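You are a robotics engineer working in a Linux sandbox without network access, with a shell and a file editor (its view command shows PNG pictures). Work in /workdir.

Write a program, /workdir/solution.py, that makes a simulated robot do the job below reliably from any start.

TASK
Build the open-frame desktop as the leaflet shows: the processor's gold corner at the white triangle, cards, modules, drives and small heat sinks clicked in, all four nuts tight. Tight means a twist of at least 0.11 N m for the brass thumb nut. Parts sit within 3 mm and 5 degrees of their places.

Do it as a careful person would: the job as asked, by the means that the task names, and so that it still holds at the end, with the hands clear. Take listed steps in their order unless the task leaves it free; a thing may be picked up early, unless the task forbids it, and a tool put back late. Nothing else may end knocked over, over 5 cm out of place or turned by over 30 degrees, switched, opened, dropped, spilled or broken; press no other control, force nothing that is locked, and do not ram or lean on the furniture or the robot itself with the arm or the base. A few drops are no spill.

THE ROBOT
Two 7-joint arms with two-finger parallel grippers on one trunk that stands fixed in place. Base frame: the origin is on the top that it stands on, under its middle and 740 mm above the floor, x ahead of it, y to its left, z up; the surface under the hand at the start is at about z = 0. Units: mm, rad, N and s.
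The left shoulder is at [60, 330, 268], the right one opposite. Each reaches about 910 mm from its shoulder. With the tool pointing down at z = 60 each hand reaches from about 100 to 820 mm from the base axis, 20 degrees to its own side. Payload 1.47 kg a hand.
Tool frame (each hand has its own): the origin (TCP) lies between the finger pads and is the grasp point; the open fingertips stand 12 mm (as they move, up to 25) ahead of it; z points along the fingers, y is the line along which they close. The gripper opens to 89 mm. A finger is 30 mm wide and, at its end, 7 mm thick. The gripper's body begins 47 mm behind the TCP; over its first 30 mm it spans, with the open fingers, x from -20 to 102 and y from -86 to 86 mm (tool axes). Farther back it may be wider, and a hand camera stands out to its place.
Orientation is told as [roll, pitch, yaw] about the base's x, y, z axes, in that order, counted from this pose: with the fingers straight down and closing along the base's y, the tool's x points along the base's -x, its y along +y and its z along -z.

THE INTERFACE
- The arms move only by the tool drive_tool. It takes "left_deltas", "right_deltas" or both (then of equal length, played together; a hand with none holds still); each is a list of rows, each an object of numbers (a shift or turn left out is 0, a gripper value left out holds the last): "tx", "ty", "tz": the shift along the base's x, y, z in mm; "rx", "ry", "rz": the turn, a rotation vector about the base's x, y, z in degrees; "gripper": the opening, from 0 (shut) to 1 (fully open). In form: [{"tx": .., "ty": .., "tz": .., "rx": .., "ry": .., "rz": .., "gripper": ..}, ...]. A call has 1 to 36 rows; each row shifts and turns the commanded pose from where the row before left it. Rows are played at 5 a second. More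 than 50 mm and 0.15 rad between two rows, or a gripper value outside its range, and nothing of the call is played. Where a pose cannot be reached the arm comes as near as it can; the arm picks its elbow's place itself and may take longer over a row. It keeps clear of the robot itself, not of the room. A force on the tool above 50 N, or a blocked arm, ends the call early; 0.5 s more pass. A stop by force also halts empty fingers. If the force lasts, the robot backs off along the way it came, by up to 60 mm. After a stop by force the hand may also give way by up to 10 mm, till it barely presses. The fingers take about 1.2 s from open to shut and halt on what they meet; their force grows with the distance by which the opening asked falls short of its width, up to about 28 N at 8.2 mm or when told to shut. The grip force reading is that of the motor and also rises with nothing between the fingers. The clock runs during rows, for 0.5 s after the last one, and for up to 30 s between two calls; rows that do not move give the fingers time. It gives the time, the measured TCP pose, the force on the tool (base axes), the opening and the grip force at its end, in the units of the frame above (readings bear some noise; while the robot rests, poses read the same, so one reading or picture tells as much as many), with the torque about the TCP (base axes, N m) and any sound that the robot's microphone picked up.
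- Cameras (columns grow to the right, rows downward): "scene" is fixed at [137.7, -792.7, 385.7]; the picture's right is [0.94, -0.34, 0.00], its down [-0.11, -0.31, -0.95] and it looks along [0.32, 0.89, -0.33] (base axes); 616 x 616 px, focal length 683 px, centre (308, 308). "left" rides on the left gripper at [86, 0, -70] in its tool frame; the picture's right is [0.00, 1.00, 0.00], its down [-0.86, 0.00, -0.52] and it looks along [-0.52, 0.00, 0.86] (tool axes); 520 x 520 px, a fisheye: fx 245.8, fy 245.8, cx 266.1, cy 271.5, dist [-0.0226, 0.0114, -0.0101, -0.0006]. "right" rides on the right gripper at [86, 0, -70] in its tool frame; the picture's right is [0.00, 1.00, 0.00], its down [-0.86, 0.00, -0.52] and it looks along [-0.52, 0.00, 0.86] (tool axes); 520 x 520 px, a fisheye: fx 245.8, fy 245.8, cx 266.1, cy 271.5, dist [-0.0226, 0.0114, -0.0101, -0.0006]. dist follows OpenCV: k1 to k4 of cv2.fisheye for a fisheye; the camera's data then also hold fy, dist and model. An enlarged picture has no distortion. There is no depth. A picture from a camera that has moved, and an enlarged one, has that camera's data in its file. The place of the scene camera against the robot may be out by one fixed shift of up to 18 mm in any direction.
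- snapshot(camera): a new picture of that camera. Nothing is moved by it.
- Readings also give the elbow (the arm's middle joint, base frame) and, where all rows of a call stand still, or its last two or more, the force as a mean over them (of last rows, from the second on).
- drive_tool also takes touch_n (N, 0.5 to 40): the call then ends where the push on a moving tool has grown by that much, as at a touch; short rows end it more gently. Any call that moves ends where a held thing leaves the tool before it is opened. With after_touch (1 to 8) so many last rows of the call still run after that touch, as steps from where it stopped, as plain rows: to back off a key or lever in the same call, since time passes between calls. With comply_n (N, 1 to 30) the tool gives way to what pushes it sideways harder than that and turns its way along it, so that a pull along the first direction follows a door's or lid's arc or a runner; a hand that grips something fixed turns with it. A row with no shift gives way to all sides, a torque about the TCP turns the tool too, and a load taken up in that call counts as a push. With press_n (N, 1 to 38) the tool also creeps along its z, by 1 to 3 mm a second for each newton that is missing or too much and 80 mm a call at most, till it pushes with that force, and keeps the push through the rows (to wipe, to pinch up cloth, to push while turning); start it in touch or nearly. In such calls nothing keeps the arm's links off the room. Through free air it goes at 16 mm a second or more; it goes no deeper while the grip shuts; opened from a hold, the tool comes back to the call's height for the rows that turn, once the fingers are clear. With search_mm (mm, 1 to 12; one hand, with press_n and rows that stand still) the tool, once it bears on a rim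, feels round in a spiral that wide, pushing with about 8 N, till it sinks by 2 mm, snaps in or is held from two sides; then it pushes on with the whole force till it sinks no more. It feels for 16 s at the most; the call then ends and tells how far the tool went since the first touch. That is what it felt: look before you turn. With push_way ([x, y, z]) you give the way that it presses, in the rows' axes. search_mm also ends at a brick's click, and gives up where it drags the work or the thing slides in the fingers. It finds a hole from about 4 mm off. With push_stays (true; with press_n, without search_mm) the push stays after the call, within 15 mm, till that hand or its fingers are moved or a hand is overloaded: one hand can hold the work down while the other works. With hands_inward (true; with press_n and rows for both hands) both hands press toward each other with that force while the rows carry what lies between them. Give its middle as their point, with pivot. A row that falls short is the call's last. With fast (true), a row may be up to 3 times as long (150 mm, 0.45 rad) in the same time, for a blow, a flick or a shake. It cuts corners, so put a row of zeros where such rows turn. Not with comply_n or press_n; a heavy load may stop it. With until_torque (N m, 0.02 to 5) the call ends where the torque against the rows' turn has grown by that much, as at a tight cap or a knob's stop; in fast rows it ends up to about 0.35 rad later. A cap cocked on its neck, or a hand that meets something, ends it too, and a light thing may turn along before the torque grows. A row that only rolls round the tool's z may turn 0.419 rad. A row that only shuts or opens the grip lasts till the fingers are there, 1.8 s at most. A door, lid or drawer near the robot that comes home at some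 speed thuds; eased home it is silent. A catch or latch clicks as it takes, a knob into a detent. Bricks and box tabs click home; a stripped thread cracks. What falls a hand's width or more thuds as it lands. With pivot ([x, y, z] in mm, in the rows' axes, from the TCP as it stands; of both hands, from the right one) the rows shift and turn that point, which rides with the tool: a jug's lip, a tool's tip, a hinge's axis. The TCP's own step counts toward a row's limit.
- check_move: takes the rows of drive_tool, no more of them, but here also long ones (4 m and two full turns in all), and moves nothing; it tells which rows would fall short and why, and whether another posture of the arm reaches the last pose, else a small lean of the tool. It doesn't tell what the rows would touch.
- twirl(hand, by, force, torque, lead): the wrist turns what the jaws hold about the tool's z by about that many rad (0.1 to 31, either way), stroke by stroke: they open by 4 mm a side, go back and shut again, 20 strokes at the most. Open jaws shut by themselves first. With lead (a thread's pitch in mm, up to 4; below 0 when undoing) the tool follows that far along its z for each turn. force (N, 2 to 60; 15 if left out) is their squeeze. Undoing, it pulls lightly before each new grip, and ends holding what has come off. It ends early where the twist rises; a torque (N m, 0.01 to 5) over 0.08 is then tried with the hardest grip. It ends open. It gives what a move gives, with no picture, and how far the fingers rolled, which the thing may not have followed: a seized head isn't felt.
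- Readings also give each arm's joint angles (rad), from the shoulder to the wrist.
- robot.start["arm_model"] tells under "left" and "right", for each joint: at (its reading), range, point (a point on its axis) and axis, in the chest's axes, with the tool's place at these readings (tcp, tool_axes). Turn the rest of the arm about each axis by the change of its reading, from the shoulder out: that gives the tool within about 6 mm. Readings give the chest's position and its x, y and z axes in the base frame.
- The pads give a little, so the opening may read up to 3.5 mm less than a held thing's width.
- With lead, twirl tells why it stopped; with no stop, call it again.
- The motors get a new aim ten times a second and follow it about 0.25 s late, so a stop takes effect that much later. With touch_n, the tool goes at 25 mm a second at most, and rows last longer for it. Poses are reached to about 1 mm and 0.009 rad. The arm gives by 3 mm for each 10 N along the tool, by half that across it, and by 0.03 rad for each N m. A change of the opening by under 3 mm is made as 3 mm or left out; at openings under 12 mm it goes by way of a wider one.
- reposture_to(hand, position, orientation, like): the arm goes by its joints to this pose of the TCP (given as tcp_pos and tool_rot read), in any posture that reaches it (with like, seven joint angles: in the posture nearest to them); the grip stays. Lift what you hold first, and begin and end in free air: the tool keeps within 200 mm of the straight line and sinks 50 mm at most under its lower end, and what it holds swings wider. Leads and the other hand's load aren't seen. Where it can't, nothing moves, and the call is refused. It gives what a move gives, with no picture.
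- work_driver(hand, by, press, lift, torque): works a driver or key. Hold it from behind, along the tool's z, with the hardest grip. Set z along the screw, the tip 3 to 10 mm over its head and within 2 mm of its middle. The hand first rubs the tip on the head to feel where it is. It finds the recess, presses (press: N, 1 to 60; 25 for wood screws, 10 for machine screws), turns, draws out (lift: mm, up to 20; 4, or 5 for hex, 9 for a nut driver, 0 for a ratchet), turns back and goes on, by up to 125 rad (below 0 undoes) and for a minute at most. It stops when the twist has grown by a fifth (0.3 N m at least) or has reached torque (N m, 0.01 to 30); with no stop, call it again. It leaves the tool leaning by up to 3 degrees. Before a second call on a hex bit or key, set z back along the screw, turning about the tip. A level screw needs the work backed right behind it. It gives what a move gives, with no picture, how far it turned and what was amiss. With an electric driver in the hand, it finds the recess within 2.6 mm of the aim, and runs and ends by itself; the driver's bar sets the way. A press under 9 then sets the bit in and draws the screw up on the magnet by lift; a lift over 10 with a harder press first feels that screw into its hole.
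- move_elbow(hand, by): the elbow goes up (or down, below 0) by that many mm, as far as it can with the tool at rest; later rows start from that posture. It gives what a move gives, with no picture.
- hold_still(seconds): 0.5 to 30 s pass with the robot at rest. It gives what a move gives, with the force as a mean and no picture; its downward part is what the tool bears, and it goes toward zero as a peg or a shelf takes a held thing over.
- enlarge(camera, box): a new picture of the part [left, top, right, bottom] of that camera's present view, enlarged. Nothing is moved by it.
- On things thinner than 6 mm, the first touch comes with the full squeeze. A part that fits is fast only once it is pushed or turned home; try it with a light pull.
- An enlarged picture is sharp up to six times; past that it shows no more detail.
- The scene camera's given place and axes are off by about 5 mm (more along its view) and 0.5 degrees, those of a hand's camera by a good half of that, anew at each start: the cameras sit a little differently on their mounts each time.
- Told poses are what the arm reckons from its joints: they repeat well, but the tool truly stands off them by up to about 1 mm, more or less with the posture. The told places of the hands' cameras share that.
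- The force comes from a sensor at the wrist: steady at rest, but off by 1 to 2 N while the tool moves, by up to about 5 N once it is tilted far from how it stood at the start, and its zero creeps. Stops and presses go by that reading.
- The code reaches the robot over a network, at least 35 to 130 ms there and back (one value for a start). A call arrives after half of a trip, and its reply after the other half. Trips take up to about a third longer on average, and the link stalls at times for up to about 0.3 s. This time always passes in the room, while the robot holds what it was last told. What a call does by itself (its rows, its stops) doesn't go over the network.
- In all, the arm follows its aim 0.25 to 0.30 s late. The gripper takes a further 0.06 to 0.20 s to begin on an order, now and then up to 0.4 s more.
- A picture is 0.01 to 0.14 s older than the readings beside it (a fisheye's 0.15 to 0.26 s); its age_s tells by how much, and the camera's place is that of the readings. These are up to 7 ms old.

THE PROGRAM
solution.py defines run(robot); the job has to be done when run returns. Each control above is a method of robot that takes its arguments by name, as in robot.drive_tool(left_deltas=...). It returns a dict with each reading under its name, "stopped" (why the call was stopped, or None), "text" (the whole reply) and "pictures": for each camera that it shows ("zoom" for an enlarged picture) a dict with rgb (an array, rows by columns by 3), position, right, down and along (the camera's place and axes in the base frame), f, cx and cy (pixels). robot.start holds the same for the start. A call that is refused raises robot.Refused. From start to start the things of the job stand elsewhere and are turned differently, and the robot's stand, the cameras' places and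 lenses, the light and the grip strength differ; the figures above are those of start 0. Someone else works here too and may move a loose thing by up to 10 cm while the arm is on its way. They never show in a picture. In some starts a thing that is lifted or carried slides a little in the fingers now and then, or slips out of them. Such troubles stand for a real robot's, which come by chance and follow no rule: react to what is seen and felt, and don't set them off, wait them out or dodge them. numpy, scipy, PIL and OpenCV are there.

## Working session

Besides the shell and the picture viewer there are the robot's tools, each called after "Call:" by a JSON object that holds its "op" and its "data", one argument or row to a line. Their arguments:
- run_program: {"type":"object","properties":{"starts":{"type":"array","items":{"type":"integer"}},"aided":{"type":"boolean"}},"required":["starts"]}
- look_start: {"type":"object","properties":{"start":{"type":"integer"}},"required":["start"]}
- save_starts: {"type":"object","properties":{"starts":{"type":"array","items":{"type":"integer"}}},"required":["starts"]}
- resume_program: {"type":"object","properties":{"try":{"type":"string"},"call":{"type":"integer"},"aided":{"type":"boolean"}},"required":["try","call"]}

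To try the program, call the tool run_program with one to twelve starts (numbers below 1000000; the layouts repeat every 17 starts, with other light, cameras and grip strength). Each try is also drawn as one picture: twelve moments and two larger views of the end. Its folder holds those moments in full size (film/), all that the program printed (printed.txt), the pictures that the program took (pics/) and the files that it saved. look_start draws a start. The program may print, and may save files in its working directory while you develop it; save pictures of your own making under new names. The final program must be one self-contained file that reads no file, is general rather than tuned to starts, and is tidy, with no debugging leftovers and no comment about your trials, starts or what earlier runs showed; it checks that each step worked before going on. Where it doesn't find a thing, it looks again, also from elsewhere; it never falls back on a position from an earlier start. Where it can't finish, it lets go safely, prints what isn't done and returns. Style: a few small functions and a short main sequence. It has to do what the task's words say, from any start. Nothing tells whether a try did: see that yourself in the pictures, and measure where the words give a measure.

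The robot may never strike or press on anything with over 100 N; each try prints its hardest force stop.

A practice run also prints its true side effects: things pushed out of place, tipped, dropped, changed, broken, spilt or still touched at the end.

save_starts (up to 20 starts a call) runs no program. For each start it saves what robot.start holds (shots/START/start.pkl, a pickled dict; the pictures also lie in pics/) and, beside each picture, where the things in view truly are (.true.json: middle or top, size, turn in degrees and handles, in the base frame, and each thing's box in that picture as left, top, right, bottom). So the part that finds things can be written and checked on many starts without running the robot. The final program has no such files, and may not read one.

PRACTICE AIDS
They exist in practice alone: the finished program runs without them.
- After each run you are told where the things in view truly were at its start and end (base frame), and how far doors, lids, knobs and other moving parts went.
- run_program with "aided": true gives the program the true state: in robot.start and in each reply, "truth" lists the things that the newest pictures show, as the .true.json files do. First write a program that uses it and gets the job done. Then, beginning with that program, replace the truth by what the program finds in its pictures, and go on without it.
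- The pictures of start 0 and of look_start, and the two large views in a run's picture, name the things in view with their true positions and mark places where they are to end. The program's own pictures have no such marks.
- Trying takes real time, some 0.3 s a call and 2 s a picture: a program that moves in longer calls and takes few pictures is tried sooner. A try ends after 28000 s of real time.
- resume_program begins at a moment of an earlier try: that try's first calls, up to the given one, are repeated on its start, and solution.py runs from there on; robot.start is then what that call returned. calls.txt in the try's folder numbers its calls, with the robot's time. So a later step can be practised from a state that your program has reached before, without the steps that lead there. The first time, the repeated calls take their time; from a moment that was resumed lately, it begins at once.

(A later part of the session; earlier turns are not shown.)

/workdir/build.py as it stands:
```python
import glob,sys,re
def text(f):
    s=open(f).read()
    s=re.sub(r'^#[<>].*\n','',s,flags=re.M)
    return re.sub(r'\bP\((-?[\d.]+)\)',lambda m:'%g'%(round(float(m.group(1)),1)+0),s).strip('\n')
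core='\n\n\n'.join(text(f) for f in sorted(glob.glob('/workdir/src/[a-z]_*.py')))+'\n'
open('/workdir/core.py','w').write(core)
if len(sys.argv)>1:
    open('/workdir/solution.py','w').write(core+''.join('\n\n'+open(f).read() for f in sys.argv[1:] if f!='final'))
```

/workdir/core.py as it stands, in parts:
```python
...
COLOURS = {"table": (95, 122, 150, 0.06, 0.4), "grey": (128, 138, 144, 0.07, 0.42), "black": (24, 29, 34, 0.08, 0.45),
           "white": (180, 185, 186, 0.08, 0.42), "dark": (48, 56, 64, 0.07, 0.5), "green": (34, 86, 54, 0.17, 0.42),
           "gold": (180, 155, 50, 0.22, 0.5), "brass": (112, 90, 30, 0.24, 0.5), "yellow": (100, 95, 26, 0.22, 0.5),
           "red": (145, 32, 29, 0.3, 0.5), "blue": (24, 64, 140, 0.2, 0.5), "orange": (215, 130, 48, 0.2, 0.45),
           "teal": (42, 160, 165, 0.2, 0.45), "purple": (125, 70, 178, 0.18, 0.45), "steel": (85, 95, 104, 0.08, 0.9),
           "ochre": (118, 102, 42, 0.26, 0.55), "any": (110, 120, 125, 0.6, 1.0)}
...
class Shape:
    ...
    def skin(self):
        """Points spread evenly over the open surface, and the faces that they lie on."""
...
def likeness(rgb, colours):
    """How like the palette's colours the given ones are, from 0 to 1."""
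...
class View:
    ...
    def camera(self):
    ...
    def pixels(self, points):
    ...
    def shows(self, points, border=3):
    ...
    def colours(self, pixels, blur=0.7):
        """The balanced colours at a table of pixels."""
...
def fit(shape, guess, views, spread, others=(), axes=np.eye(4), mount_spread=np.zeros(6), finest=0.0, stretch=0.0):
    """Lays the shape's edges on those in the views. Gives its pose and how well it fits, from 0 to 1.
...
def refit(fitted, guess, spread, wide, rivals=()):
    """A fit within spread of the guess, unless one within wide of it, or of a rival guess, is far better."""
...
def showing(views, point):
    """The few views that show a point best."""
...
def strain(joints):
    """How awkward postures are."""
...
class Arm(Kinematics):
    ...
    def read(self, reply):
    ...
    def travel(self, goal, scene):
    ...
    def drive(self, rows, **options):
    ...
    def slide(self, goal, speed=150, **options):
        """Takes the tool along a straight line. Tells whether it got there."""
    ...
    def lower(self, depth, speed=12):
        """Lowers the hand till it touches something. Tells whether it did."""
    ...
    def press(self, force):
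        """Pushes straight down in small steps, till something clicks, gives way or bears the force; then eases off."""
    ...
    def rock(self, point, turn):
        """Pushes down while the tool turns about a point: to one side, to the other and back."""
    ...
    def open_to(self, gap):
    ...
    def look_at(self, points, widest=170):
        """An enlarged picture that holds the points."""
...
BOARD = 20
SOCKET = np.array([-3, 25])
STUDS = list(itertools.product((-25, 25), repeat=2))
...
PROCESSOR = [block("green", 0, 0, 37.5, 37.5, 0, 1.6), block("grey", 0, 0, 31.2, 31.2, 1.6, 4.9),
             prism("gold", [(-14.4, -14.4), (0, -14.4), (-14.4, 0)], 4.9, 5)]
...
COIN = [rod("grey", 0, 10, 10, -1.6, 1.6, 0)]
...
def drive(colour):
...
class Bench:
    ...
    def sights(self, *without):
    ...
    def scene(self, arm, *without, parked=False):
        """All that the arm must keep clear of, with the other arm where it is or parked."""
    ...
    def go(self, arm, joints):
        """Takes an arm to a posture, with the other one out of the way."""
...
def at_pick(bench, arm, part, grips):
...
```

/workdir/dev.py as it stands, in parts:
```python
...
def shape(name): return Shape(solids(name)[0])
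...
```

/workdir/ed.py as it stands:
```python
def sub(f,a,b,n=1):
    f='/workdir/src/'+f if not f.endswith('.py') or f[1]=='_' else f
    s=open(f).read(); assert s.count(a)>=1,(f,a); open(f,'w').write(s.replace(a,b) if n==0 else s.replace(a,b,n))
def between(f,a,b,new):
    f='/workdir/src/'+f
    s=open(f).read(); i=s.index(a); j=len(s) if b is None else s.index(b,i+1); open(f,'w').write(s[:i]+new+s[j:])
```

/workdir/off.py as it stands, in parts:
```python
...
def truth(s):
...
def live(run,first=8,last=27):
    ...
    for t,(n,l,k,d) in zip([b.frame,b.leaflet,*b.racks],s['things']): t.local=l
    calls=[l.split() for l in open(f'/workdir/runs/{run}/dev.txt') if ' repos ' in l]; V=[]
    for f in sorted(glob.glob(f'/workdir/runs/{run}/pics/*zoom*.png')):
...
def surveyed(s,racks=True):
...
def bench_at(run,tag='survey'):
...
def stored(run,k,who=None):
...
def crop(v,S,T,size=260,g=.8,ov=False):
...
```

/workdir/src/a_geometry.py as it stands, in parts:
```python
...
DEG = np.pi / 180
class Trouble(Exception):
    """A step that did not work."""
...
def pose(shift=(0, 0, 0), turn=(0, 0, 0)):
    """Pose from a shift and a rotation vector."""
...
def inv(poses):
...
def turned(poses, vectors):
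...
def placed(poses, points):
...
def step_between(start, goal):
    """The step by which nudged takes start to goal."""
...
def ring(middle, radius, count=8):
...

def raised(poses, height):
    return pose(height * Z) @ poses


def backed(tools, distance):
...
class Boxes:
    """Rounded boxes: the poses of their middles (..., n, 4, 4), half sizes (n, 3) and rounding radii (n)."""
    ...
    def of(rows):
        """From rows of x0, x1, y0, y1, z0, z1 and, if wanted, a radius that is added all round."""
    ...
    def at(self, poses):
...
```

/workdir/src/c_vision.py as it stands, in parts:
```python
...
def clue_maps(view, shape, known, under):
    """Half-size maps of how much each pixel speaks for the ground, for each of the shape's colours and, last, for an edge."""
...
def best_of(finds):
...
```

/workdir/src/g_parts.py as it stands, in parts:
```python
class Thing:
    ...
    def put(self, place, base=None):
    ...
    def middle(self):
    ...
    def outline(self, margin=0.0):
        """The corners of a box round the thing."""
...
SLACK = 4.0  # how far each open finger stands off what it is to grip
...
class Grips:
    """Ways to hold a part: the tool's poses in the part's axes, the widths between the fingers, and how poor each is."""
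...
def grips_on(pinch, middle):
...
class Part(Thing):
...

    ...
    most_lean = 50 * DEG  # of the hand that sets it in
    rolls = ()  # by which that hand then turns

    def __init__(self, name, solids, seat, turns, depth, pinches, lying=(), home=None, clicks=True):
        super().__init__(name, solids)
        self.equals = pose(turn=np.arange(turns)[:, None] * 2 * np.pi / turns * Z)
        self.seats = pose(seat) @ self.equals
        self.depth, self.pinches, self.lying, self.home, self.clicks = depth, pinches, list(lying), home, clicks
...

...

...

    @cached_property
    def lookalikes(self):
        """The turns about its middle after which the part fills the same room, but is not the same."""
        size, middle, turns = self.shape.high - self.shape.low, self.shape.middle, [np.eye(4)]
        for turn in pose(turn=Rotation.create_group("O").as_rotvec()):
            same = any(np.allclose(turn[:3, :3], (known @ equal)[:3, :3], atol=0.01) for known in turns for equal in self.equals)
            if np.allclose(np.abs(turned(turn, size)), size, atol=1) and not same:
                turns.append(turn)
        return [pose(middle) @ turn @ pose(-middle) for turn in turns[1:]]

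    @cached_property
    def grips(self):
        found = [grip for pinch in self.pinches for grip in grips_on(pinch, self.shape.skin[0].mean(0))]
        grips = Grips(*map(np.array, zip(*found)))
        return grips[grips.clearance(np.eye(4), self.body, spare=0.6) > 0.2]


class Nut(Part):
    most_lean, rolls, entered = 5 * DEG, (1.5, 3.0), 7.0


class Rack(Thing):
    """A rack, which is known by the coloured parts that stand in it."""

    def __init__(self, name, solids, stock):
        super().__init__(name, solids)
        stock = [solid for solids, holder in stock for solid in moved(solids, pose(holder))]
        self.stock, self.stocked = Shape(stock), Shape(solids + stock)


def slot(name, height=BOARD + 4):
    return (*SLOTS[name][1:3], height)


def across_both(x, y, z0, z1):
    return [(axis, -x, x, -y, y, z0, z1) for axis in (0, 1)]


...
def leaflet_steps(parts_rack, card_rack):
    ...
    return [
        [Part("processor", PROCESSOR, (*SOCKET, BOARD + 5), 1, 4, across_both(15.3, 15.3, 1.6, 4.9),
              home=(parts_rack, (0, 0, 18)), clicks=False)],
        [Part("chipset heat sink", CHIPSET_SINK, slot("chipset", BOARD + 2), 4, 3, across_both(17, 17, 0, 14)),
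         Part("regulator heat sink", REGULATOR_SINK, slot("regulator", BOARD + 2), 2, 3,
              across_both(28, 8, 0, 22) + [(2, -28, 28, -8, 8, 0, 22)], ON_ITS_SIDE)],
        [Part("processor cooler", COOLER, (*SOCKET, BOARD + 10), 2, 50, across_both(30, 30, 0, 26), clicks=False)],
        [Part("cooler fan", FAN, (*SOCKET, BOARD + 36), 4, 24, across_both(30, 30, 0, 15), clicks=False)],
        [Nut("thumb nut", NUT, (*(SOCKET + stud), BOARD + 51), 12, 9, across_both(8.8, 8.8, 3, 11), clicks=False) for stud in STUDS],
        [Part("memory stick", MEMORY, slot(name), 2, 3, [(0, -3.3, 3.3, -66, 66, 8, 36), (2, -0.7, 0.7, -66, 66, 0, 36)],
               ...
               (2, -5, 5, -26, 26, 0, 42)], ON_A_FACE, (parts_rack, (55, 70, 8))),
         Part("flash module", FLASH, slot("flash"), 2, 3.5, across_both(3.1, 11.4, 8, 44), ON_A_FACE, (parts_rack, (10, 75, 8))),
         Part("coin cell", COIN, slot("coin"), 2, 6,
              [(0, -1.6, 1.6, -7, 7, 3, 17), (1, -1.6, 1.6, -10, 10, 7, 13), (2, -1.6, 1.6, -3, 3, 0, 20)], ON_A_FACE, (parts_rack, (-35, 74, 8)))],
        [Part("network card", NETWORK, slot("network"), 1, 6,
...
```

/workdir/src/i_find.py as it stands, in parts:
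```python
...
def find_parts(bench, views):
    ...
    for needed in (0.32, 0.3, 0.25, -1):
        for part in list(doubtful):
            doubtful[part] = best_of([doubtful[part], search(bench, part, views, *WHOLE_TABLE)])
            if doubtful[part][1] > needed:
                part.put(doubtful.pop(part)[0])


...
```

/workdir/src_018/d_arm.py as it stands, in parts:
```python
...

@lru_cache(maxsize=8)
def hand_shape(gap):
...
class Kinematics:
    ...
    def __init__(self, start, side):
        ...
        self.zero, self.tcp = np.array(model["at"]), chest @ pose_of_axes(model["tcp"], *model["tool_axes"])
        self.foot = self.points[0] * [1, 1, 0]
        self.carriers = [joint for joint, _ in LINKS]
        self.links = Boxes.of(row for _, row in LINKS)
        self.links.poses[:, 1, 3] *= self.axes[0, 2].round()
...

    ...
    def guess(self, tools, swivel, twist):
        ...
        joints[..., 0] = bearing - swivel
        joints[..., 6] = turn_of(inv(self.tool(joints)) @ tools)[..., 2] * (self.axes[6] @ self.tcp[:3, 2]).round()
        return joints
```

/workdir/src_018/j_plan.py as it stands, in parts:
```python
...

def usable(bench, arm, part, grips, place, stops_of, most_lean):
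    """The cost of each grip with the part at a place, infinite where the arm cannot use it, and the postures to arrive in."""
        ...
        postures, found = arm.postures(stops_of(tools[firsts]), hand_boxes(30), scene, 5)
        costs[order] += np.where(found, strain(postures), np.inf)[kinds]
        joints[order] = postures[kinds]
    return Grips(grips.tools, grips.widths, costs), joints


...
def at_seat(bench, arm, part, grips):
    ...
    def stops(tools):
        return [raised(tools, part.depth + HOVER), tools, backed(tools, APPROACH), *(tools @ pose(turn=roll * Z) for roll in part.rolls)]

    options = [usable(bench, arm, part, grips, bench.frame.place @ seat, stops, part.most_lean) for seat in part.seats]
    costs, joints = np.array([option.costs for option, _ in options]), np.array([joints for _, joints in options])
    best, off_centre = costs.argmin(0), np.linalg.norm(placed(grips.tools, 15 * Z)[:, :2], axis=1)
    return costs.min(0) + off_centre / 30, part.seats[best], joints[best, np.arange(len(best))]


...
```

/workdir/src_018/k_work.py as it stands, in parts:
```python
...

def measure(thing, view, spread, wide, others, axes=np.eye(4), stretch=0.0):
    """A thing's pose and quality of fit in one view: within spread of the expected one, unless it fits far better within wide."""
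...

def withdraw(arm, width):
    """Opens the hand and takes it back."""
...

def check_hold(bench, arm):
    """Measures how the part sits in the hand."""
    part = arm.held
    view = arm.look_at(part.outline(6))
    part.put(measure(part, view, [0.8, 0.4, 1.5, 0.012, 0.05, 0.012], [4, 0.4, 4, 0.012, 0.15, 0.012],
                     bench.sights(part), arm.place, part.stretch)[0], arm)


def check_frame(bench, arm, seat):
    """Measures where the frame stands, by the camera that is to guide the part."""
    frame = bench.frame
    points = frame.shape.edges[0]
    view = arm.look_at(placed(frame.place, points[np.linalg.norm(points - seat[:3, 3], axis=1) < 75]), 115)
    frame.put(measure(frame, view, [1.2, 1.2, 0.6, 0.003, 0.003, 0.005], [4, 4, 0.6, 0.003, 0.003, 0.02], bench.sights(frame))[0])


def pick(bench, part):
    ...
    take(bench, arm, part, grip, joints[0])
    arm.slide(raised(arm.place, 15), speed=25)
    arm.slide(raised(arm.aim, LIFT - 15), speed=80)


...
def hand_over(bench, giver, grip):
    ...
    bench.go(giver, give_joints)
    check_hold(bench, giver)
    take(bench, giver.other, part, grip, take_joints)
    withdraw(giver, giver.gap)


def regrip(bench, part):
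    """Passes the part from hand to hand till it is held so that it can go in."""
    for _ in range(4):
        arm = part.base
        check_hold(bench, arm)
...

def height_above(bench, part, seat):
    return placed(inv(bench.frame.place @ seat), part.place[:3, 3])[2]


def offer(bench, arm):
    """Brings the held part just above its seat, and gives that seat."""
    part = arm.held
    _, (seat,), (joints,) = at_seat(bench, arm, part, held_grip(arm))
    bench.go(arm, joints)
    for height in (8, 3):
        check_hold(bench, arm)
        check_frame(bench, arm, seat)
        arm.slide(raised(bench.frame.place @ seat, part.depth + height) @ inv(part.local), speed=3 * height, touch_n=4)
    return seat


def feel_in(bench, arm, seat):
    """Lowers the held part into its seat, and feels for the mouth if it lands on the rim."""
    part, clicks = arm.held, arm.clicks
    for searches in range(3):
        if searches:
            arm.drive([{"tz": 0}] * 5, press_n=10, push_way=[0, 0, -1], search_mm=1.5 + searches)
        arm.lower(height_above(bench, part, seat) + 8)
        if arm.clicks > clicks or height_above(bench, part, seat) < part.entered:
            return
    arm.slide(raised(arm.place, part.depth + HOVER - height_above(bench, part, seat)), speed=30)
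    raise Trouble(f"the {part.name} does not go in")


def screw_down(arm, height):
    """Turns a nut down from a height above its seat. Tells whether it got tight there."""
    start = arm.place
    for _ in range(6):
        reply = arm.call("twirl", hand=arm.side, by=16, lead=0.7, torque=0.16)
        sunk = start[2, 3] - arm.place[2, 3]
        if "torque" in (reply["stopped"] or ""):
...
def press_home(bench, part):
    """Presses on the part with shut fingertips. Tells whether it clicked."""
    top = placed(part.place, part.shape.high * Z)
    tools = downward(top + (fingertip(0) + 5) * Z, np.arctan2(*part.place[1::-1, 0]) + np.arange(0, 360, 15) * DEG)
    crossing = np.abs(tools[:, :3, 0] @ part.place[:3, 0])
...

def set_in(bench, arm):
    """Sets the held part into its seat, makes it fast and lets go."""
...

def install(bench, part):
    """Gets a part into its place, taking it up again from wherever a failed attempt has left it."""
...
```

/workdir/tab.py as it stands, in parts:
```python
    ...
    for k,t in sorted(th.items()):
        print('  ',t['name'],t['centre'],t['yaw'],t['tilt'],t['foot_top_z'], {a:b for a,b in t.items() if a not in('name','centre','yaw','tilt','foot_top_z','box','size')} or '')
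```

```bash
cd /workdir; python3 - <<'E'
from ed import *
between('k_work.py','def measure(','def withdraw(','''def measure(thing, view, spread, wide, others, axes=np.eye(4), stretch=0.0, rivals=()):
    """A thing's pose and quality of fit in one view."""
    def fitted(guess, leeway):
        return fit(thing.shape, guess, [view], np.array(leeway), others, axes, stretch=stretch)

    return refit(fitted, thing.place, spread, wide, rivals)


def is_near(part, place, shift, turn):
    """Tells whether the part is within a shift and a turn of a place."""
    step = step_between(place @ pose(part.shape.middle), part.place @ pose(part.shape.middle))
    return np.linalg.norm(step[:3]) < shift and np.linalg.norm(step[3:]) < turn


def take(bench, arm, part, grip, joints):
    """Closes the hand on a part that lies ready or that the other hand shows."""
    width, expected = grip.widths[0], part.place
    arm.open_to(width + 2 * SLACK)
    arm.travel(joints, bench.scene(arm))
    others = bench.sights(part) + [(hand_shape(round(arm.other.gap)), arm.other.place)]
    height, tilt = (1.5, 0.015) if arm.other.held or part.strayed else (0.4, 0.005)
    place, quality = measure(part, arm.look_at(part.outline(8)), [1.5, 1.5, height, tilt, tilt, 0.03],
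                             [4, 4, 2 * height, 0.04, 0.04, 0.08], others, stretch=part.stretch)
    part.put(place, part.base)
    if quality < 0.1 or not is_near(part, expected, 7, 0.3):
        raise Trouble(f"the {part.name} is no longer where it was")
    tool = place @ grip.tools[0]
    if not (arm.slide(backed(tool, 45), speed=80) and arm.slide(tool, speed=20, touch_n=5)):
        arm.slide(backed(arm.place, 0.5))
    short = placed(inv(arm.place), tool[:3, 3])[2]
    if part.body.at(place).clearance(between_fingers(width).at(backed(tool, short + 1.5))) < 0:
        arm.open_to(0)
        if max(0.25, width - 4) < arm.gap < width + 4.5:
            arm.held, arm.held_gap = part, arm.gap
            part.put(backed(arm.place, -short) @ inv(grip.tools[0]), arm)
            return
    withdraw(arm, max(width, arm.gap - SLACK))
    part.grips.costs += np.abs(part.grips.tools - grip.tools[0])[:, :3, :3].max((1, 2)) < 0.3
    raise Trouble(f"the fingers missed the {part.name}")


''')
between('k_work.py','def check_hold(','def check_frame(','''def check_hold(bench, arm):
    """Measures how the part sits in the hand, where it may have slid or turned. Tells whether that is about as it was."""
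    part, expected, closing = arm.held, arm.held.place, arm.place[:3, 1]
    pads, down = pose(placed(arm.place, (fingertip(arm.gap) - 8) * Z)), closing[2] * closing - Z
    slid = np.array([pads @ pose(way * down, turn * closing) @ inv(pads) @ expected
                     for way, turn in itertools.product((0, 6, 12, 18, 24), (-0.2, 0, 0.2))])
    rivals = [*slid[part.body.at(slid).clearance(between_fingers(arm.gap).at(arm.place)) < 0], *(expected @ turn for turn in part.lookalikes)]
    view = arm.look_at(part.outline(8))
    place, quality = measure(part, view, [0.7, 0.3, 1.2, 0.008, 0.015, 0.008], [4, 0.4, 4, 0.012, 0.12, 0.012],
                             bench.sights(part), arm.place, part.stretch, rivals)
    if quality > 0.1:
        part.put(part.marked(place, view), arm)
    return is_near(part, expected, 6, 0.15)


''')
sub('k_work.py','''    arm.slide(raised(arm.place, 15), speed=25)
    arm.slide(raised(arm.aim, LIFT - 15), speed=80)
''','''    start, idle = arm.place, arm.force
    pull = 4.5 if min(part.body.at(part.place).clearance(rack.body.at(rack.place)) for rack in bench.racks) < 2 else 15
    if not arm.slide(raised(start, 22), speed=25, touch_n=pull) or idle[2] - arm.force[2] > pull - 1.5:
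        arm.slide(start, speed=25, touch_n=10)
        part.put(part.place)
        withdraw(arm, arm.gap)
        raise Trouble(f"the {part.name} sticks")
    arm.slide(raised(start, LIFT), speed=80)
''')
sub('k_work.py','''    check_hold(bench, giver)
    take(bench, giver.other, part, grip, take_joints)
    withdraw(giver, giver.gap)
''','''    if check_hold(bench, giver):
        take(bench, giver.other, part, grip, take_joints)
        withdraw(giver, giver.gap)
''')
sub('k_work.py','''    for _ in range(4):
        arm = part.base''','''    for _ in range(5):
        arm = part.base''')
between('k_work.py','def height_above(','def screw_down(','''def height_above(bench, part, seat):
    return part.middle[2] - placed(bench.frame.place @ seat, part.shape.middle)[2]


def offer(bench, arm):
    """Brings the held part just above its seat, and gives that seat."""
    part = arm.held
    _, (seat,), (joints,) = at_seat(bench, arm, part, held_grip(arm))
    bench.go(arm, joints)
    for height in (8, 3):
        if not check_hold(bench, arm):
            arm.slide(raised(arm.place, part.depth + HOVER - height_above(bench, part, seat)), speed=50)
            raise Trouble(f"the {part.name} has moved in the fingers")
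        check_frame(bench, arm, seat)
        arm.slide(raised(bench.frame.place @ seat, part.depth + height) @ inv(part.local), speed=3 * height, touch_n=4)
    return seat


def feel_in(bench, arm, seat):
    """Lowers the held part into its seat. It feels for the mouth if it lands on the rim, and rocks if it jams there."""
    part, clicks, mouth = arm.held, arm.clicks, raised(bench.frame.place @ seat, arm.held.depth)
    foot = np.r_[placed(mouth, part.shape.middle)[:2], bench.frame.place[2, 3] + part.seats[0, 2, 3] + part.depth]
    for way in (None, 2.5, Z, arm.place[:3, 1], 4, Z):
        if np.ndim(way):
            arm.rock(foot, 1.6 * DEG * way)
        elif way:
            arm.drive([{"tz": 0}] * 5, press_n=10, push_way=[0, 0, -1], search_mm=way)
        arm.lower(height_above(bench, part, seat) + 8)
        if arm.clicks > clicks or height_above(bench, part, seat) < part.entered:
            return
    arm.slide(raised(arm.place, part.depth + HOVER - height_above(bench, part, seat)), speed=30)
    raise Trouble(f"the {part.name} does not go in")


''')
sub('k_work.py','''    top = placed(part.place, part.shape.high * Z)
''','''    top = placed(bench.frame.place @ part.seats[0], part.shape.high * Z)
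''')
between('k_work.py','def set_in(','def install(','''def is_seated(bench, arm, part):
    """Tells whether the part shows at its place."""
    view, seat = arm.look_at(part.outline(8)), part.place
    place, quality = measure(part, view, [0.8, 0.8, 0.5, 0.008, 0.008, 0.01], [3, 3, 2, 0.08, 0.08, 0.06], bench.sights(part), stretch=part.stretch)
    part.put(part.marked(place, view))
    seated = quality > 0.15 and is_near(part, seat, 3, 4 * DEG)
    part.put(seat, bench.frame)
    return seated


def set_in(bench, arm):
    """Sets the held part into its seat, makes it fast and lets go."""
    part, clicks = arm.held, arm.clicks
    seat, width = offer(bench, arm), arm.gap
    feel_in(bench, arm, seat)
    if arm.clicks == clicks:
        arm.press(26 if part.clicks else 7)
    height, arm.held = height_above(bench, part, seat), None
    part.put(bench.frame.place @ seat, bench.frame)
    part.strayed = True
    tight = isinstance(part, Nut) and screw_down(arm, height)
    withdraw(arm, width)
    if part.clicks:
        part.done = arm.clicks > clicks or press_home(bench, part) or press_home(bench, part)
    else:
        part.done = tight if isinstance(part, Nut) else height < 2.5 and is_seated(bench, arm, part)
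    if not part.done:
        raise Trouble(f"the {part.name} is not home")


''')
sub('d_arm.py','''@lru_cache(maxsize=8)''','''def between_fingers(gap):
    return Boxes.of([(-15, 15, -gap / 2 - 1, gap / 2 + 1, fingertip(gap) - 40, fingertip(gap))])


@lru_cache(maxsize=8)''')
sub('d_arm.py','''        self.foot = self.points[0] * [1, 1, 0]
''','''        self.foot = self.points[0] * [1, 1, 0]
        self.rolling = np.eye(7)[6] * (self.axes[6] @ self.tcp[:3, 2]).round()  # the joints' change as the tool rolls
''')
sub('d_arm.py','''[..., 2] * (self.axes[6] @ self.tcp[:3, 2]).round()
        return joints''','''[..., 2] * self.rolling[6]
        return joints''')
sub('g_parts.py','''    rolls = ()  # by which that hand then turns
''','''    roll = 0.0  # by which that hand then turns
    spins = np.eye(4)[None]  # the turns of a round part about its axis
''')
sub('g_parts.py','''        self.equals = pose(turn=np.arange(turns)[:, None] * 2 * np.pi / turns * Z)
''','''        self.equals = (turns_about(Z, turns)[:, None] @ self.spins).reshape(-1, 4, 4)
''')
between('g_parts.py','''    @cached_property
    def grips(self):''','class Rack(','''    @cached_property
    def grips(self):
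        found = []
        for pinch in self.pinches:
            grips = Grips(*map(np.array, zip(*grips_on(pinch, self.shape.skin[0].mean(0)))))
            grips = grips[grips.clearance(np.eye(4), self.body, spare=0.6) > 0.2]
            is_round = self.spins[-1, pinch[0], pinch[0]] < 0.99
            found += [(spin @ grips.tools, grips.widths, grips.costs) for spin in self.spins[:6 if is_round else 1]]
        return Grips(*map(np.concatenate, zip(*found)))

    def marked(self, place, view):
        """The place, turned so that the part's mark lies on the one in the view."""
        return place


class Processor(Part):
    def marked(self, place, view):
        places = place @ turns_about(Z, 4)
        spots = view.pixels(placed(places, ring((-9.8, -9.8, 5), 1.8)))
        gold = likeness(view.colours(spots), list(COLOURS).index("gold")).mean(1) * (placed(inv(place), view.camera[:3, 3])[2] > 20)
        return places[np.argmax(gold + [0.1, 0, 0, 0])]


class Nut(Part):
    most_lean, roll, entered, spins = 5 * DEG, np.pi, 7.0, turns_about(Z, 12)


class Coin(Part):
    spins = pose(10 * Z) @ turns_about(X, 12) @ pose(-10 * Z)


''')
sub('a_geometry.py','''def raised(''','''def turns_about(axis, count):
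    return pose(turn=np.arange(count)[:, None] * 2 * np.pi / count * axis)


def raised(''')
sub('g_parts.py','''def across_both(x, y, z0, z1):
    return [(axis, -x, x, -y, y, z0, z1) for axis in (0, 1)]
''','''def across(axes, x, y, z0, z1):
    return [("xyz".index(axis), -x, x, -y, y, z0, z1) for axis in axes]
''')
sub('g_parts.py','''[Part("processor", PROCESSOR, (*SOCKET, BOARD + 5), 1, 4, across_both(15.3, 15.3, 1.6, 4.9),
              home=''','''[Processor("processor", PROCESSOR, (*SOCKET, BOARD + 5), 1, 4,
                   across("xyz", 15.3, 15.3, 1.6, 4.9)[:2] + across("xyz", 18.75, 18.75, 0, 4.9), home=''')
sub('g_parts.py','across("xyz", 15.3, 15.3, 1.6, 4.9)[:2]','across("xy", 15.3, 15.3, 1.6, 4.9)')
sub('g_parts.py','across_both(17, 17, 0, 14)','across("xyz", 17, 17, 0, 14)')
sub('g_parts.py','''
              across_both(28, 8, 0, 22) + [(2, -28, 28, -8, 8, 0, 22)], ON''',''' across("xyz", 28, 8, 0, 22), ON''')
sub('g_parts.py','across_both(30, 30, 0, 26)','across("xyz", 30, 30, 0, 26)')
sub('g_parts.py','across_both(30, 30, 0, 15)','across("xyz", 30, 30, 0, 15)')
sub('g_parts.py','12, 9, across_both(8.8, 8.8, 3, 11), clicks=False) for stud in STUDS]','1, 9, across("x", 8.8, 8.8, 3, 11) + across("z", 7, 7, 0, 11),\n             clicks=False) for stud in STUDS]')
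sub('g_parts.py','across_both(3.1, 11.4, 8, 44)','across("xy", 3.1, 11.4, 8, 44) + across("z", 3.1, 10, 0, 44)')
sub('g_parts.py','''Part("coin cell", COIN, slot("coin"), 2, 6,
              [(0, -1.6, 1.6, -7, 7, 3, 17), (1, -1.6, 1.6, -10, 10, 7, 13), (2, -1.6, 1.6, -3, 3, 0, 20)], ON''','''Coin("coin cell", COIN, slot("coin"), 2, 6, across("x", 1.6, 7, 3, 17) + across("y", 1.6, 10, 7, 13),
              ON''')
sub('j_plan.py','def usable(bench, arm, part, grips, place, stops_of, most_lean):','def usable(bench, arm, part, grips, place, stops_of, most_lean, roll=0.0):')
sub('j_plan.py','''        costs[order] += np.where(found, strain(postures), np.inf)[kinds]
''','''        halfway = postures + roll / 2 * arm.rolling
        costs[order] += np.where(found, strain(halfway) + roll * halfway[:, 6] ** 2, np.inf)[kinds]
''')
sub('j_plan.py',', backed(tools, APPROACH), *(tools @ pose(turn=roll * Z) for roll in part.rolls)]',', backed(tools, APPROACH)]')
sub('j_plan.py','stops, part.most_lean) for seat','stops, part.most_lean, part.roll) for seat')
sub('j_plan.py','''    best, off_centre = costs.argmin(0), np.linalg.norm(placed(grips.tools, 15 * Z)[:, :2], axis=1)
    return costs.min(0) + off_centre / 30, part.seats[best], joints[best, np.arange(len(best))]
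''','''    costs += np.linalg.norm(placed(part.equals[:, None] @ grips.tools, 15 * Z)[..., :2], axis=-1) / 30
    best = costs.argmin(0)
    return costs.min(0), part.seats[best], joints[best, np.arange(len(best))]
''')
E
cat v/t1a.txt v/t1b.txt; rm -rf data_018
```

```text
0 pro 50 chi 61 reg 63 coo 77 fan 57 thu 81 thu 78 thu 76 thu 74 mem 41 mem 51 pow 64 fla 51 coi 46 net 47 gra 66 ora 43 tea 58 pur 49 75s
2 pro 46 chi 65 reg 61 coo 75 fan 63 thu 79 thu 76 thu 75 thu 74 mem 35 mem 45 pow 37 fla 71 coi 39 net 36 gra 64 ora 34 tea 54 pur 44 76s
4 pro 49 chi 68 reg 63 coo 76 fan 55 thu 75 thu 77 thu 74 thu 73 mem 44 mem 55 pow 34 fla 61 coi 39 net 21/67 gra 66 ora 33 tea 47 pur 42 95s
6 pro 56 chi 66 reg 51 coo 84 fan 55 thu 84 thu 75 thu 79 thu 70 mem 38 mem 37 pow 43 fla 64 coi 48 net 40 gra 21/15/23/19!156 ora 41 tea 45 pur 49 117s
8 pro 54 chi 65 reg 67 coo 66 fan 58 thu 82 thu 77 thu 73 thu 68 mem 53 mem 58 pow 27/27/27 fla 49 coi 36 net 46 gra 66 ora 39 tea 55 pur 33 69s
10 pro 45 chi 60 reg 57 coo 77 fan 60 thu 79 thu 75 thu 73 thu 71 mem 39 mem 46 pow 32 fla 45 coi 52 net 37 gra 61 ora 38 tea 53 pur 41 61s
12 pro 54 chi 58 reg 58 coo 78 fan 61 thu 80 thu 78 thu 76 thu 69 mem 35 mem 42 pow 34 fla 62 coi 58 net 53 gra 54 ora 35 tea 49 pur 48 72s
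14 pro 47 chi 64 reg 64 coo 75 fan 56 thu 77 thu 72 thu 68 thu 72 mem 41 mem 42 pow 57 fla 49 coi 30/30 net 44 gra 60 ora 37 tea 45 pur 36 75s
1 pro 54 chi 65 reg 56 coo 71 fan 44 thu 75 thu 76 thu 71 thu 65 mem 38 mem 43 pow 30/30 fla 46 coi 40 net 55 gra 72 ora 34 tea 46 pur 43 82s
3 pro 49 chi 49 reg 72 coo 78 fan 54 thu 78 thu 79 thu 74 thu 74 mem 37 mem 47 pow 28/28/28 fla 51 coi 36 net 55 gra 68 ora 26/38 tea 29/46 pur 41 82s
5 pro 52 chi 65 reg 54 coo 80 fan 60 thu 79 thu 77 thu 78 thu 77 mem 57 mem 51 pow 59 fla 55 coi 46 net 44 gra 69 ora 33 tea 52 pur 44 69s
7 pro 52 chi 68 reg 53 coo 81 fan 58 thu 84 thu 79 thu 78 thu 77 mem 43 mem 47 pow 62 fla 49 coi 52 net 49 gra 65 ora 37 tea 44 pur 43 86s
9 pro 47 chi 61 reg 68 coo 62 fan 57 thu 79 thu 79 thu 76 thu 73 mem 50 mem 51 pow 63 fla 58 coi 37 net 59 gra 68 ora 41 tea 49 pur 42 74s
11 pro 53 chi 60 reg 50 coo 75 fan 47 thu 75 thu 74 thu 72 thu 69 mem 38 mem 43 pow 32 fla 48 coi 46 net 48 gra 72 ora 41 tea 48 pur 40 67s
13 pro 53 chi 56 reg 68 coo 78 fan 53 thu 80 thu 79 thu 77 thu 74 mem 51 mem 47 pow 61 fla 58 coi 44 net 55 gra 71 ora 53 tea 50 pur 45 76s
15 pro 49 chi 66 reg 61 coo 73 fan 55 thu 75 thu 75 thu 73 thu 71 mem 45 mem 48 pow 27/27/27 fla 50 coi 50 net 18/42 gra 68 ora 45 tea 55 pur 39 95s
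```

```bash
cd /workdir; python3 - <<'E'
from ed import *
sub('i_find.py','''        for part in list(doubtful):
''','''        for part in list(doubtful):
            part.strayed = needed < 0
''')
E
python3 build.py; export OMP_NUM_THREADS=1 OPENBLAS_NUM_THREADS=1; cat > t8.py <<'E'
"""re-run check_hold on stored views"""
from off import *
import sys,core,time
run=sys.argv[1]; b=bench_at(run); log=open(f'runs/{run}/dev.txt').read()
class A: pass
for k,part in enumerate(b.parts):
    try: D=stored(run,k,['check_hold'])
    except IndexError: continue
    out=[]
    for d in D[:8]:
        v=d['views'][0]; a=A(); a.place=d['axes']; a.held=part; a.look_at=lambda p:v
        g=re.findall(r'\n  %d t\d+ hold_ .*|\n  %d t.*? g (\S+)'%(0,d['n']-1),log); L=log[:log.index('#%d '%d['n'])]; side=re.findall(r' (?:drive|repos) ([lr]) ',L)[-1]
        a.gap=float(re.findall(r' (?:drive|repos) %s .*? g (\S+)'%side,L)[-1]); part.put(d['guess'],a)
        bb=A(); bb.sights=lambda p:d['others']; Q=[]; m0=core.measure
        def m(*x,**y): o=m0(*x,**y); Q.append(o[1]); return o
        core.measure=m; t0=time.time(); ok=check_hold(bb,a); core.measure=m0
        e=re.search(r'#%d .*err (\[.*\])'%d['n'],log); c=pose(part.shape.middle); s=step_between(d['guess']@c,part.place@c)
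        tr=(d['out'][0]@c)[:3,3]-eval(e.group(1)) if e else None
        out.append('%d/%d%s%s'%(d['out'][1]*100,Q[0]*100,'' if tr is None else ' e%.0f/%.0f'%(np.linalg.norm(eval(e.group(1))),np.linalg.norm(part.middle-tr)),'' if ok else ' MOVED %.0fmm %.0fdeg'%(np.linalg.norm(s[:3]),np.linalg.norm(s[3:])/DEG)))
    print(run[-2:],k,part.name[:6],' | '.join(out),'%.1fs'%(time.time()-t0),flush=True)
E
(python3 t1.py 6 16 > v/t1a.txt 2>&1 & python3 t8.py 018_start36 > v/t8.txt 2>&1; wait); cat v/t1a.txt v/t8.txt
```

```text
6 pro 55 chi 64 reg 52 coo 84 fan 55 thu 84 thu 78 thu 74 thu 71 mem 39 mem 36 pow 40 fla 65 coi 48 net 40 gra 29/19/45 ora 39 tea 47 pur 49 111s
16 pro 47 chi 67 reg 71 coo 76 fan 49 thu 78 thu 77 thu 72 thu 70 mem 40 mem 37 pow 32 fla 51 coi 38 net 58 gra 62 ora 34 tea 50 pur 45 71s
16 pro 47 chi 65 reg 71 coo 76 fan 51 thu 75 thu 75 thu 71 thu 69 mem 40 mem 40 pow 32 fla 50 coi 37 net 60 gra 63 ora 34 tea 51 pur 44 91s
36 0 proces 36/35 e1/1 | 31/31 e2/2 | 32/33 e1/1 1.8s
36 1 chipse 46/44 e2/1 | 40/39 e1/1 | 35/34 e1/1 2.1s
36 2 regula 43/45 e2/2 | 40/41 e2/2 | 15/52 e1/2 MOVED 2mm 180deg | 11/36 e1/2 MOVED 2mm 177deg | 9/28 e1/2 MOVED 1mm 180deg | 47/49 e3/3 | 48/51 e4/4 | 39/42 e1/1 1.2s
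36 3 proces 60/62 e2/2 | 51/52 e1/1 | 48/51 e1/1 4.9s
36 4 cooler 37/37 e2/2 | 41/40 e2/2 | 41/41 e2/2 1.5s
36 5 thumb  22/25 | 42/42 | 33/33 0.5s
36 6 thumb  61/59 | 58/57 | 57/55 1.2s
36 7 thumb  57/58 | 58/59 | 57/59 0.6s
36 8 thumb  24/28 | 29/32 | 23/26 0.4s
36 9 memory 45/41 e1/1 | 30/44 e2/5 MOVED 7mm 4deg | 33/30 e2/2 1.1s
36 10 memory 45/37 e2/1 | 46/48 e1/1 | 40/37 e1/1 1.3s
36 11 power  39/38 e2/2 | 29/27 e2/2 | 30/30 e2/2 1.8s
36 12 flash  40/38 e4/3 | 33/31 e3/3 | 23/28 e4/4 0.9s
36 13 coin c 0/20 e2/9 MOVED 9mm 11deg | 0/6 e3/3 | 0/7 e3/3 0.3s
36 14 networ 48/36 e5/6 | 48/49 e5/5 | 47/41 e5/6 1.5s
36 15 graphi 51/51 e6/5 | 45/45 e6/6 | 67/69 e3/3 | 58/56 e5/5 | 58/57 e5/5 | 59/57 e4/4 | 59/60 e4/4 | 58/60 e5/4 2.0s
36 16 orange 31/29 e2/2 | 18/18 e2/2 | 19/20 e3/3 1.2s
36 17 teal d 37/40 e1/1 | 22/31 e2/2 | 18/26 e3/3 1.3s
36 18 purple 16/43 e17/2 MOVED 19mm 1deg | 10/27 e17/4 MOVED 20mm 1deg | 13/28 e16/2 MOVED 18mm 0deg | 13/29 e14/5 MOVED 17mm 2deg | 13/31 e14/4 MOVED 18mm 2deg | 15/28 e12/27 MOVED 17mm 1deg | 23/29 e0/0 | 24/32 e3/2 1.5s
```

```bash
cd /workdir; python3 - <<'E'
from ed import *
between('c_vision.py','def refit(','def clue_maps(','''def refit(fitted, guess, spread, wide, rivals=()):
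    """A fit within spread of the guess, unless one within wide of it, or of a rival guess, is far better."""
    near = best = fitted(guess, spread)
    for starts, gain in (([guess], 1.3), (rivals, 1.7)):
        if len(starts):
            far = fitted(best_of(fitted(start, wide) for start in starts)[0], spread)
            best = best_of([best, far]) if far[1] > gain * max(near[1], 0.12) + 0.03 else best
    return best


''')
E
python3 build.py; export OMP_NUM_THREADS=1 OPENBLAS_NUM_THREADS=1; ((python3 t8.py 018_start34; python3 t8.py 018_start44) > v/t8a.txt 2>&1 & (python3 t8.py 018_start39; python3 t8.py 018_start46 ) > v/t8b.txt 2>&1; wait); cat v/t8a.txt v/t8b.txt | grep -e MOVED -e disk -e Error
```

```text
44 12 flash  12/13 e6/6 | 14/16 e4/4 | 29/25 e2/5 | 33/33 e1/1 | 10/28 e2/8 MOVED 7mm 6deg | 17/29 e19/8 MOVED 8mm 12deg 0.6s
44 17 teal d 35/36 e1/1 | 37/34 e1/0 | 39/34 e1/1 | 35/33 e1/1 MOVED 7mm 10deg | 39/37 e1/1 | 39/37 e1/1 1.7s
39 2 regula 51/50 e1/1 | 52/50 e1/1 | 16/64 e1/2 MOVED 3mm 180deg | 13/45 e1/2 MOVED 2mm 177deg | 7/32 e1/2 MOVED 1mm 180deg | 16/22 e5/3 | 29/41 e4/2 | 43/40 e2/2 2.8s
```

```bash
cd /workdir; export OMP_NUM_THREADS=1 OPENBLAS_NUM_THREADS=1; (timeout 560 python3 t7.py all 8 9 16 > v/t7a.txt 2>&1 & timeout 560 python3 t7.py all 4 6 12 > v/t7b.txt 2>&1; wait); cat v/t7a.txt v/t7b.txt
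```

```text
8 pro[Lw38 l0 c1.4 l0 c2.1] chi[Lw34 l0 c0.9 l0 c1.5] reg[Lw22 l0 c0.9>Rw56 l0 c0.6] coo[Rw60 l15 c1.1 l15 c2.5] fan[Rw60 l0 c1.0 l0 c1.5] nut[Rw18 l0 c1.2 l0 c1.7] nut[Rw18 l0 c1.1 l0 c1.6] nut[Rw18 l0 c1.2 l0 c1.6] nut[Rw18 l0 c1.2 l0 c1.7] mem[Lw7 l0 c0.8 l0 c1.4] mem[Lw7 l0 c0.9 l0 c1.5] pow[Rw52 l0 c1.2 l0 c1.9] fla[Lw6 l0 c1.1 l0 c1.5] coi[Lw3 l15 c3.7 l15 c4.8] net[Lw24 l47 c4.4 l45 c8.7] gra[Lw15 l1 c0.9 l0 c1.7] ora[Lw12 l0 c1.1 l0 c1.7] tea[Rw12 l0 c1.2 l0 c1.7] pur[Lw12 l0 c1.2 l0 c1.8] 27s
9 pro[Rw38 l0 c1.4 l0 c2.2] chi[Lw34 l0 c0.9 l0 c1.5] reg[Lw22 l0 c0.9>Rw56 l0 c0.6] coo[Lw60 l0 c0.9 l0 c1.4] fan[Lw60 l0 c1.0 l0 c1.6] nut[Rw18 l0 c1.2 l0 c1.7] nut[Lw18 l0 c1.2 l0 c1.7] nut[Lw18 l0 c1.1 l0 c1.8] nut[Lw18 l15 c1.9>Rw18>Lw18 l0 c0.7] mem[Lw7 l0 c0.8 l0 c1.5] mem[Lw7 l0 c0.9 l0 c1.5] pow[Rw42 l2 c1.5>Lw52 l0 c0.8] fla[Rw6 l0 c1.1 l0 c1.7] coi[Rw3 l0 c1.8 l0 c2.4] net[FAIL no grip gets] gra[Lw15 l1 c0.9 l0 c1.7] ora[Rw12 l0 c1.3 l0 c1.8] tea[Rw12 l0 c1.3 l0 c1.8] pur[Rw12 l0 c1.3 l0 c1.9] 45s
16 pro[Lw38 l0 c1.4 l0 c2.2] chi[Lw34 l0 c1.0 l0 c1.6] reg[Lw22 l0 c0.8>Rw56 l0 c0.6] coo[Lw60 l0 c0.9 l0 c1.5] fan[Lw60 l0 c0.9 l0 c1.5] nut[Rw18 l0 c1.2 l0 c1.7] nut[Rw18 l15 c1.7>Lw18>Rw18 l0 c0.5] nut[Lw18 l0 c1.1 l0 c1.6] nut[Rw18 l0 c2.8 l0 c4.0] mem[Lw7 l0 c0.8 l0 c1.5] mem[Lw7 l0 c0.8 l0 c1.5] pow[Rw52 l0 c1.2 l0 c2.0] fla[Lw6 l0 c1.1 l0 c1.6] coi[Lw3 l0 c1.8 l0 c2.3] net[FAIL no grip gets] gra[Lw48 l1 c1.2>Rw15 l0 c1.3] ora[Rw12 l0 c1.3 l0 c1.8] tea[Rw12 l0 c1.3 l0 c1.8] pur[Rw12 l0 c1.3 l0 c1.8] 46s
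4 pro[Lw38 l0 c1.4 l0 c2.2] chi[Lw34 l15 c1.7 l15 c3.0] reg[Lw56 l0 c1.0 l0 c1.6] coo[Lw60 l0 c0.8 l0 c1.4] fan[Rw60 l0 c1.0 l0 c1.6] nut[Lw18 l0 c1.1 l0 c1.6] nut[Rw18 l30 c2.6>Lw18>Rw18 l0 c0.5] nut[Lw18 l0 c1.2 l0 c1.7] nut[Lw18 l0 c1.1 l0 c1.6] mem[Lw7 l0 c0.8 l0 c1.4] mem[Lw7 l0 c0.8 l0 c1.4] pow[Rw52 l0 c1.2 l0 c2.0] fla[Lw6 l0 c1.1 l0 c1.6] coi[Lw3 l0 c1.8 l0 c2.3] net[Lw62 l25 c4.1>Rw11 l0 c1.0] gra[Lw48 l1 c1.3>Rw15 l0 c1.5] ora[Rw12 l0 c1.3 l0 c1.8] tea[Rw12 l0 c1.3 l0 c1.8] pur[Rw12 l0 c1.3 l0 c1.8] 45s
6 pro[Lw38 l0 c1.4 l0 c2.2] chi[Rw34 l15 c1.5 l15 c2.8] reg[Lw22 l0 c0.8>Rw56 l0 c0.6] coo[Lw60 l0 c0.9 l0 c1.5] fan[Lw60 l0 c1.0 l0 c1.6] nut[Lw18 l0 c1.2 l0 c1.6] nut[Lw18 l0 c1.1 l0 c1.6] nut[Rw18 l15 c2.4>Lw18>Rw18 l0 c0.5] nut[Lw18 l0 c1.2 l0 c1.7] mem[Lw7 l0 c0.8 l0 c1.5] mem[Lw7 l0 c0.8 l0 c1.5] pow[Rw52 l0 c1.2 l0 c2.0] fla[Lw6 l0 c1.1 l0 c1.6] coi[Lw3 l0 c1.8 l0 c2.3] net[Lw22 l24 c2.7>Rw11 l15 c1.6] gra[Lw62 l17 c1.5>Rw15 l0 c1.3] ora[Rw12 l0 c1.3 l0 c1.8] tea[Rw12 l0 c1.3 l0 c1.8] pur[Rw12 l0 c1.3 l0 c1.8] 46s
12 pro[Rw38 l0 c1.4 l0 c2.2] chi[Lw34 l15 c2.0 l15 c3.2] reg[Rw56 l0 c1.0 l0 c1.5] coo[Rw60 l0 c0.9 l0 c1.5] fan[Lw60 l0 c1.0 l0 c1.6] nut[Lw18 l0 c1.2 l0 c1.7] nut[Rw18 l0 c1.2 l0 c1.7] nut[Rw18 l15 c1.7>Lw18>Rw18 l0 c0.6] nut[Lw18 l0 c1.2 l0 c1.9] mem[Rw7 l0 c1.0 l0 c1.6] mem[Lw7 l15 c1.3 l15 c2.4] pow[Rw52 l0 c1.2 l0 c2.0] fla[Lw6 l0 c1.1 l0 c1.6] coi[Lw3 l0 c1.8 l0 c2.4] net[Lw24 l1 c1.2>Rw2 l0 c0.9] gra[Lw15 l60 c3.4>Rw15 l15 c2.1] ora[Rw12 l0 c1.3 l0 c1.8] tea[Rw12 l0 c1.3 l0 c1.8] pur[Rw12 l0 c1.3 l0 c1.8] 43s
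```

```bash
cd /workdir; python3 - <<'E'
from ed import *
sub('g_parts.py','across("xyz", 18.75, 18.75, 0, 4.9), home=','across("xy", 18.75, 18.75, 0, 1.6) + across("z", 15.3, 15.3, 0, 4.9),\n                   home=')
E
python3 build.py; export OMP_NUM_THREADS=1 OPENBLAS_NUM_THREADS=1; python3 - <<'E'
from t7 import *
ims=[]
for s in (9,16,8,4):
    B=found(s); _,V=surveyed(s); p=B.parts[14]; T=[t for t in truth(s) if 'network' in t['name']][0]
    print(s,p.middle.round(),p.place[2,:3].round(2),T['tilt'],T['foot_top_z'],'walls',B.back,B.left)
    for v in showing(V,p.middle)[:2]: ims.append(crop(v,p.shape,p.place,330,ov=len(ims)%2))
    for q in B.parts[:14]: q.put(B.frame.place@q.seats[0],B.frame)
    for a in B.arms:
        G=at_pick(B,a,p,p.grips)[0]; ok=np.isfinite(G.costs); print('  ',a.side,[(w,int((G.widths[ok]==w).sum())) for w in np.unique(G.widths[ok])])
save('v/a.png',tile(ims,4))
E
```

```text
9 [383. 517.  17.] [-0.99 -0.13 -0.04] 93 [0.0, 37.0] walls 736.314788985351 595.0
   left []
   right []
16 [366. 548.   8.] [-0.98  0.1   0.14] 81 [-11.0, 27.0] walls 715.33516883637 596.0
   left []
   right []
8 [138. 586.  12.] [ 1.   -0.06 -0.04] 92 [0.0, 27.0] walls 711.3945320747421 695.0
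   left [(np.float64(24.0), 112), (np.float64(38.0), 11), (np.float64(62.0), 4)]
   right []
4 [303. 527.   9.] [-0.98  0.11  0.14] 81 [-12.0, 29.0] walls 737.4030143262672 596.0
   left [(np.float64(52.0), 1), (np.float64(62.0), 10)]
   right []
```

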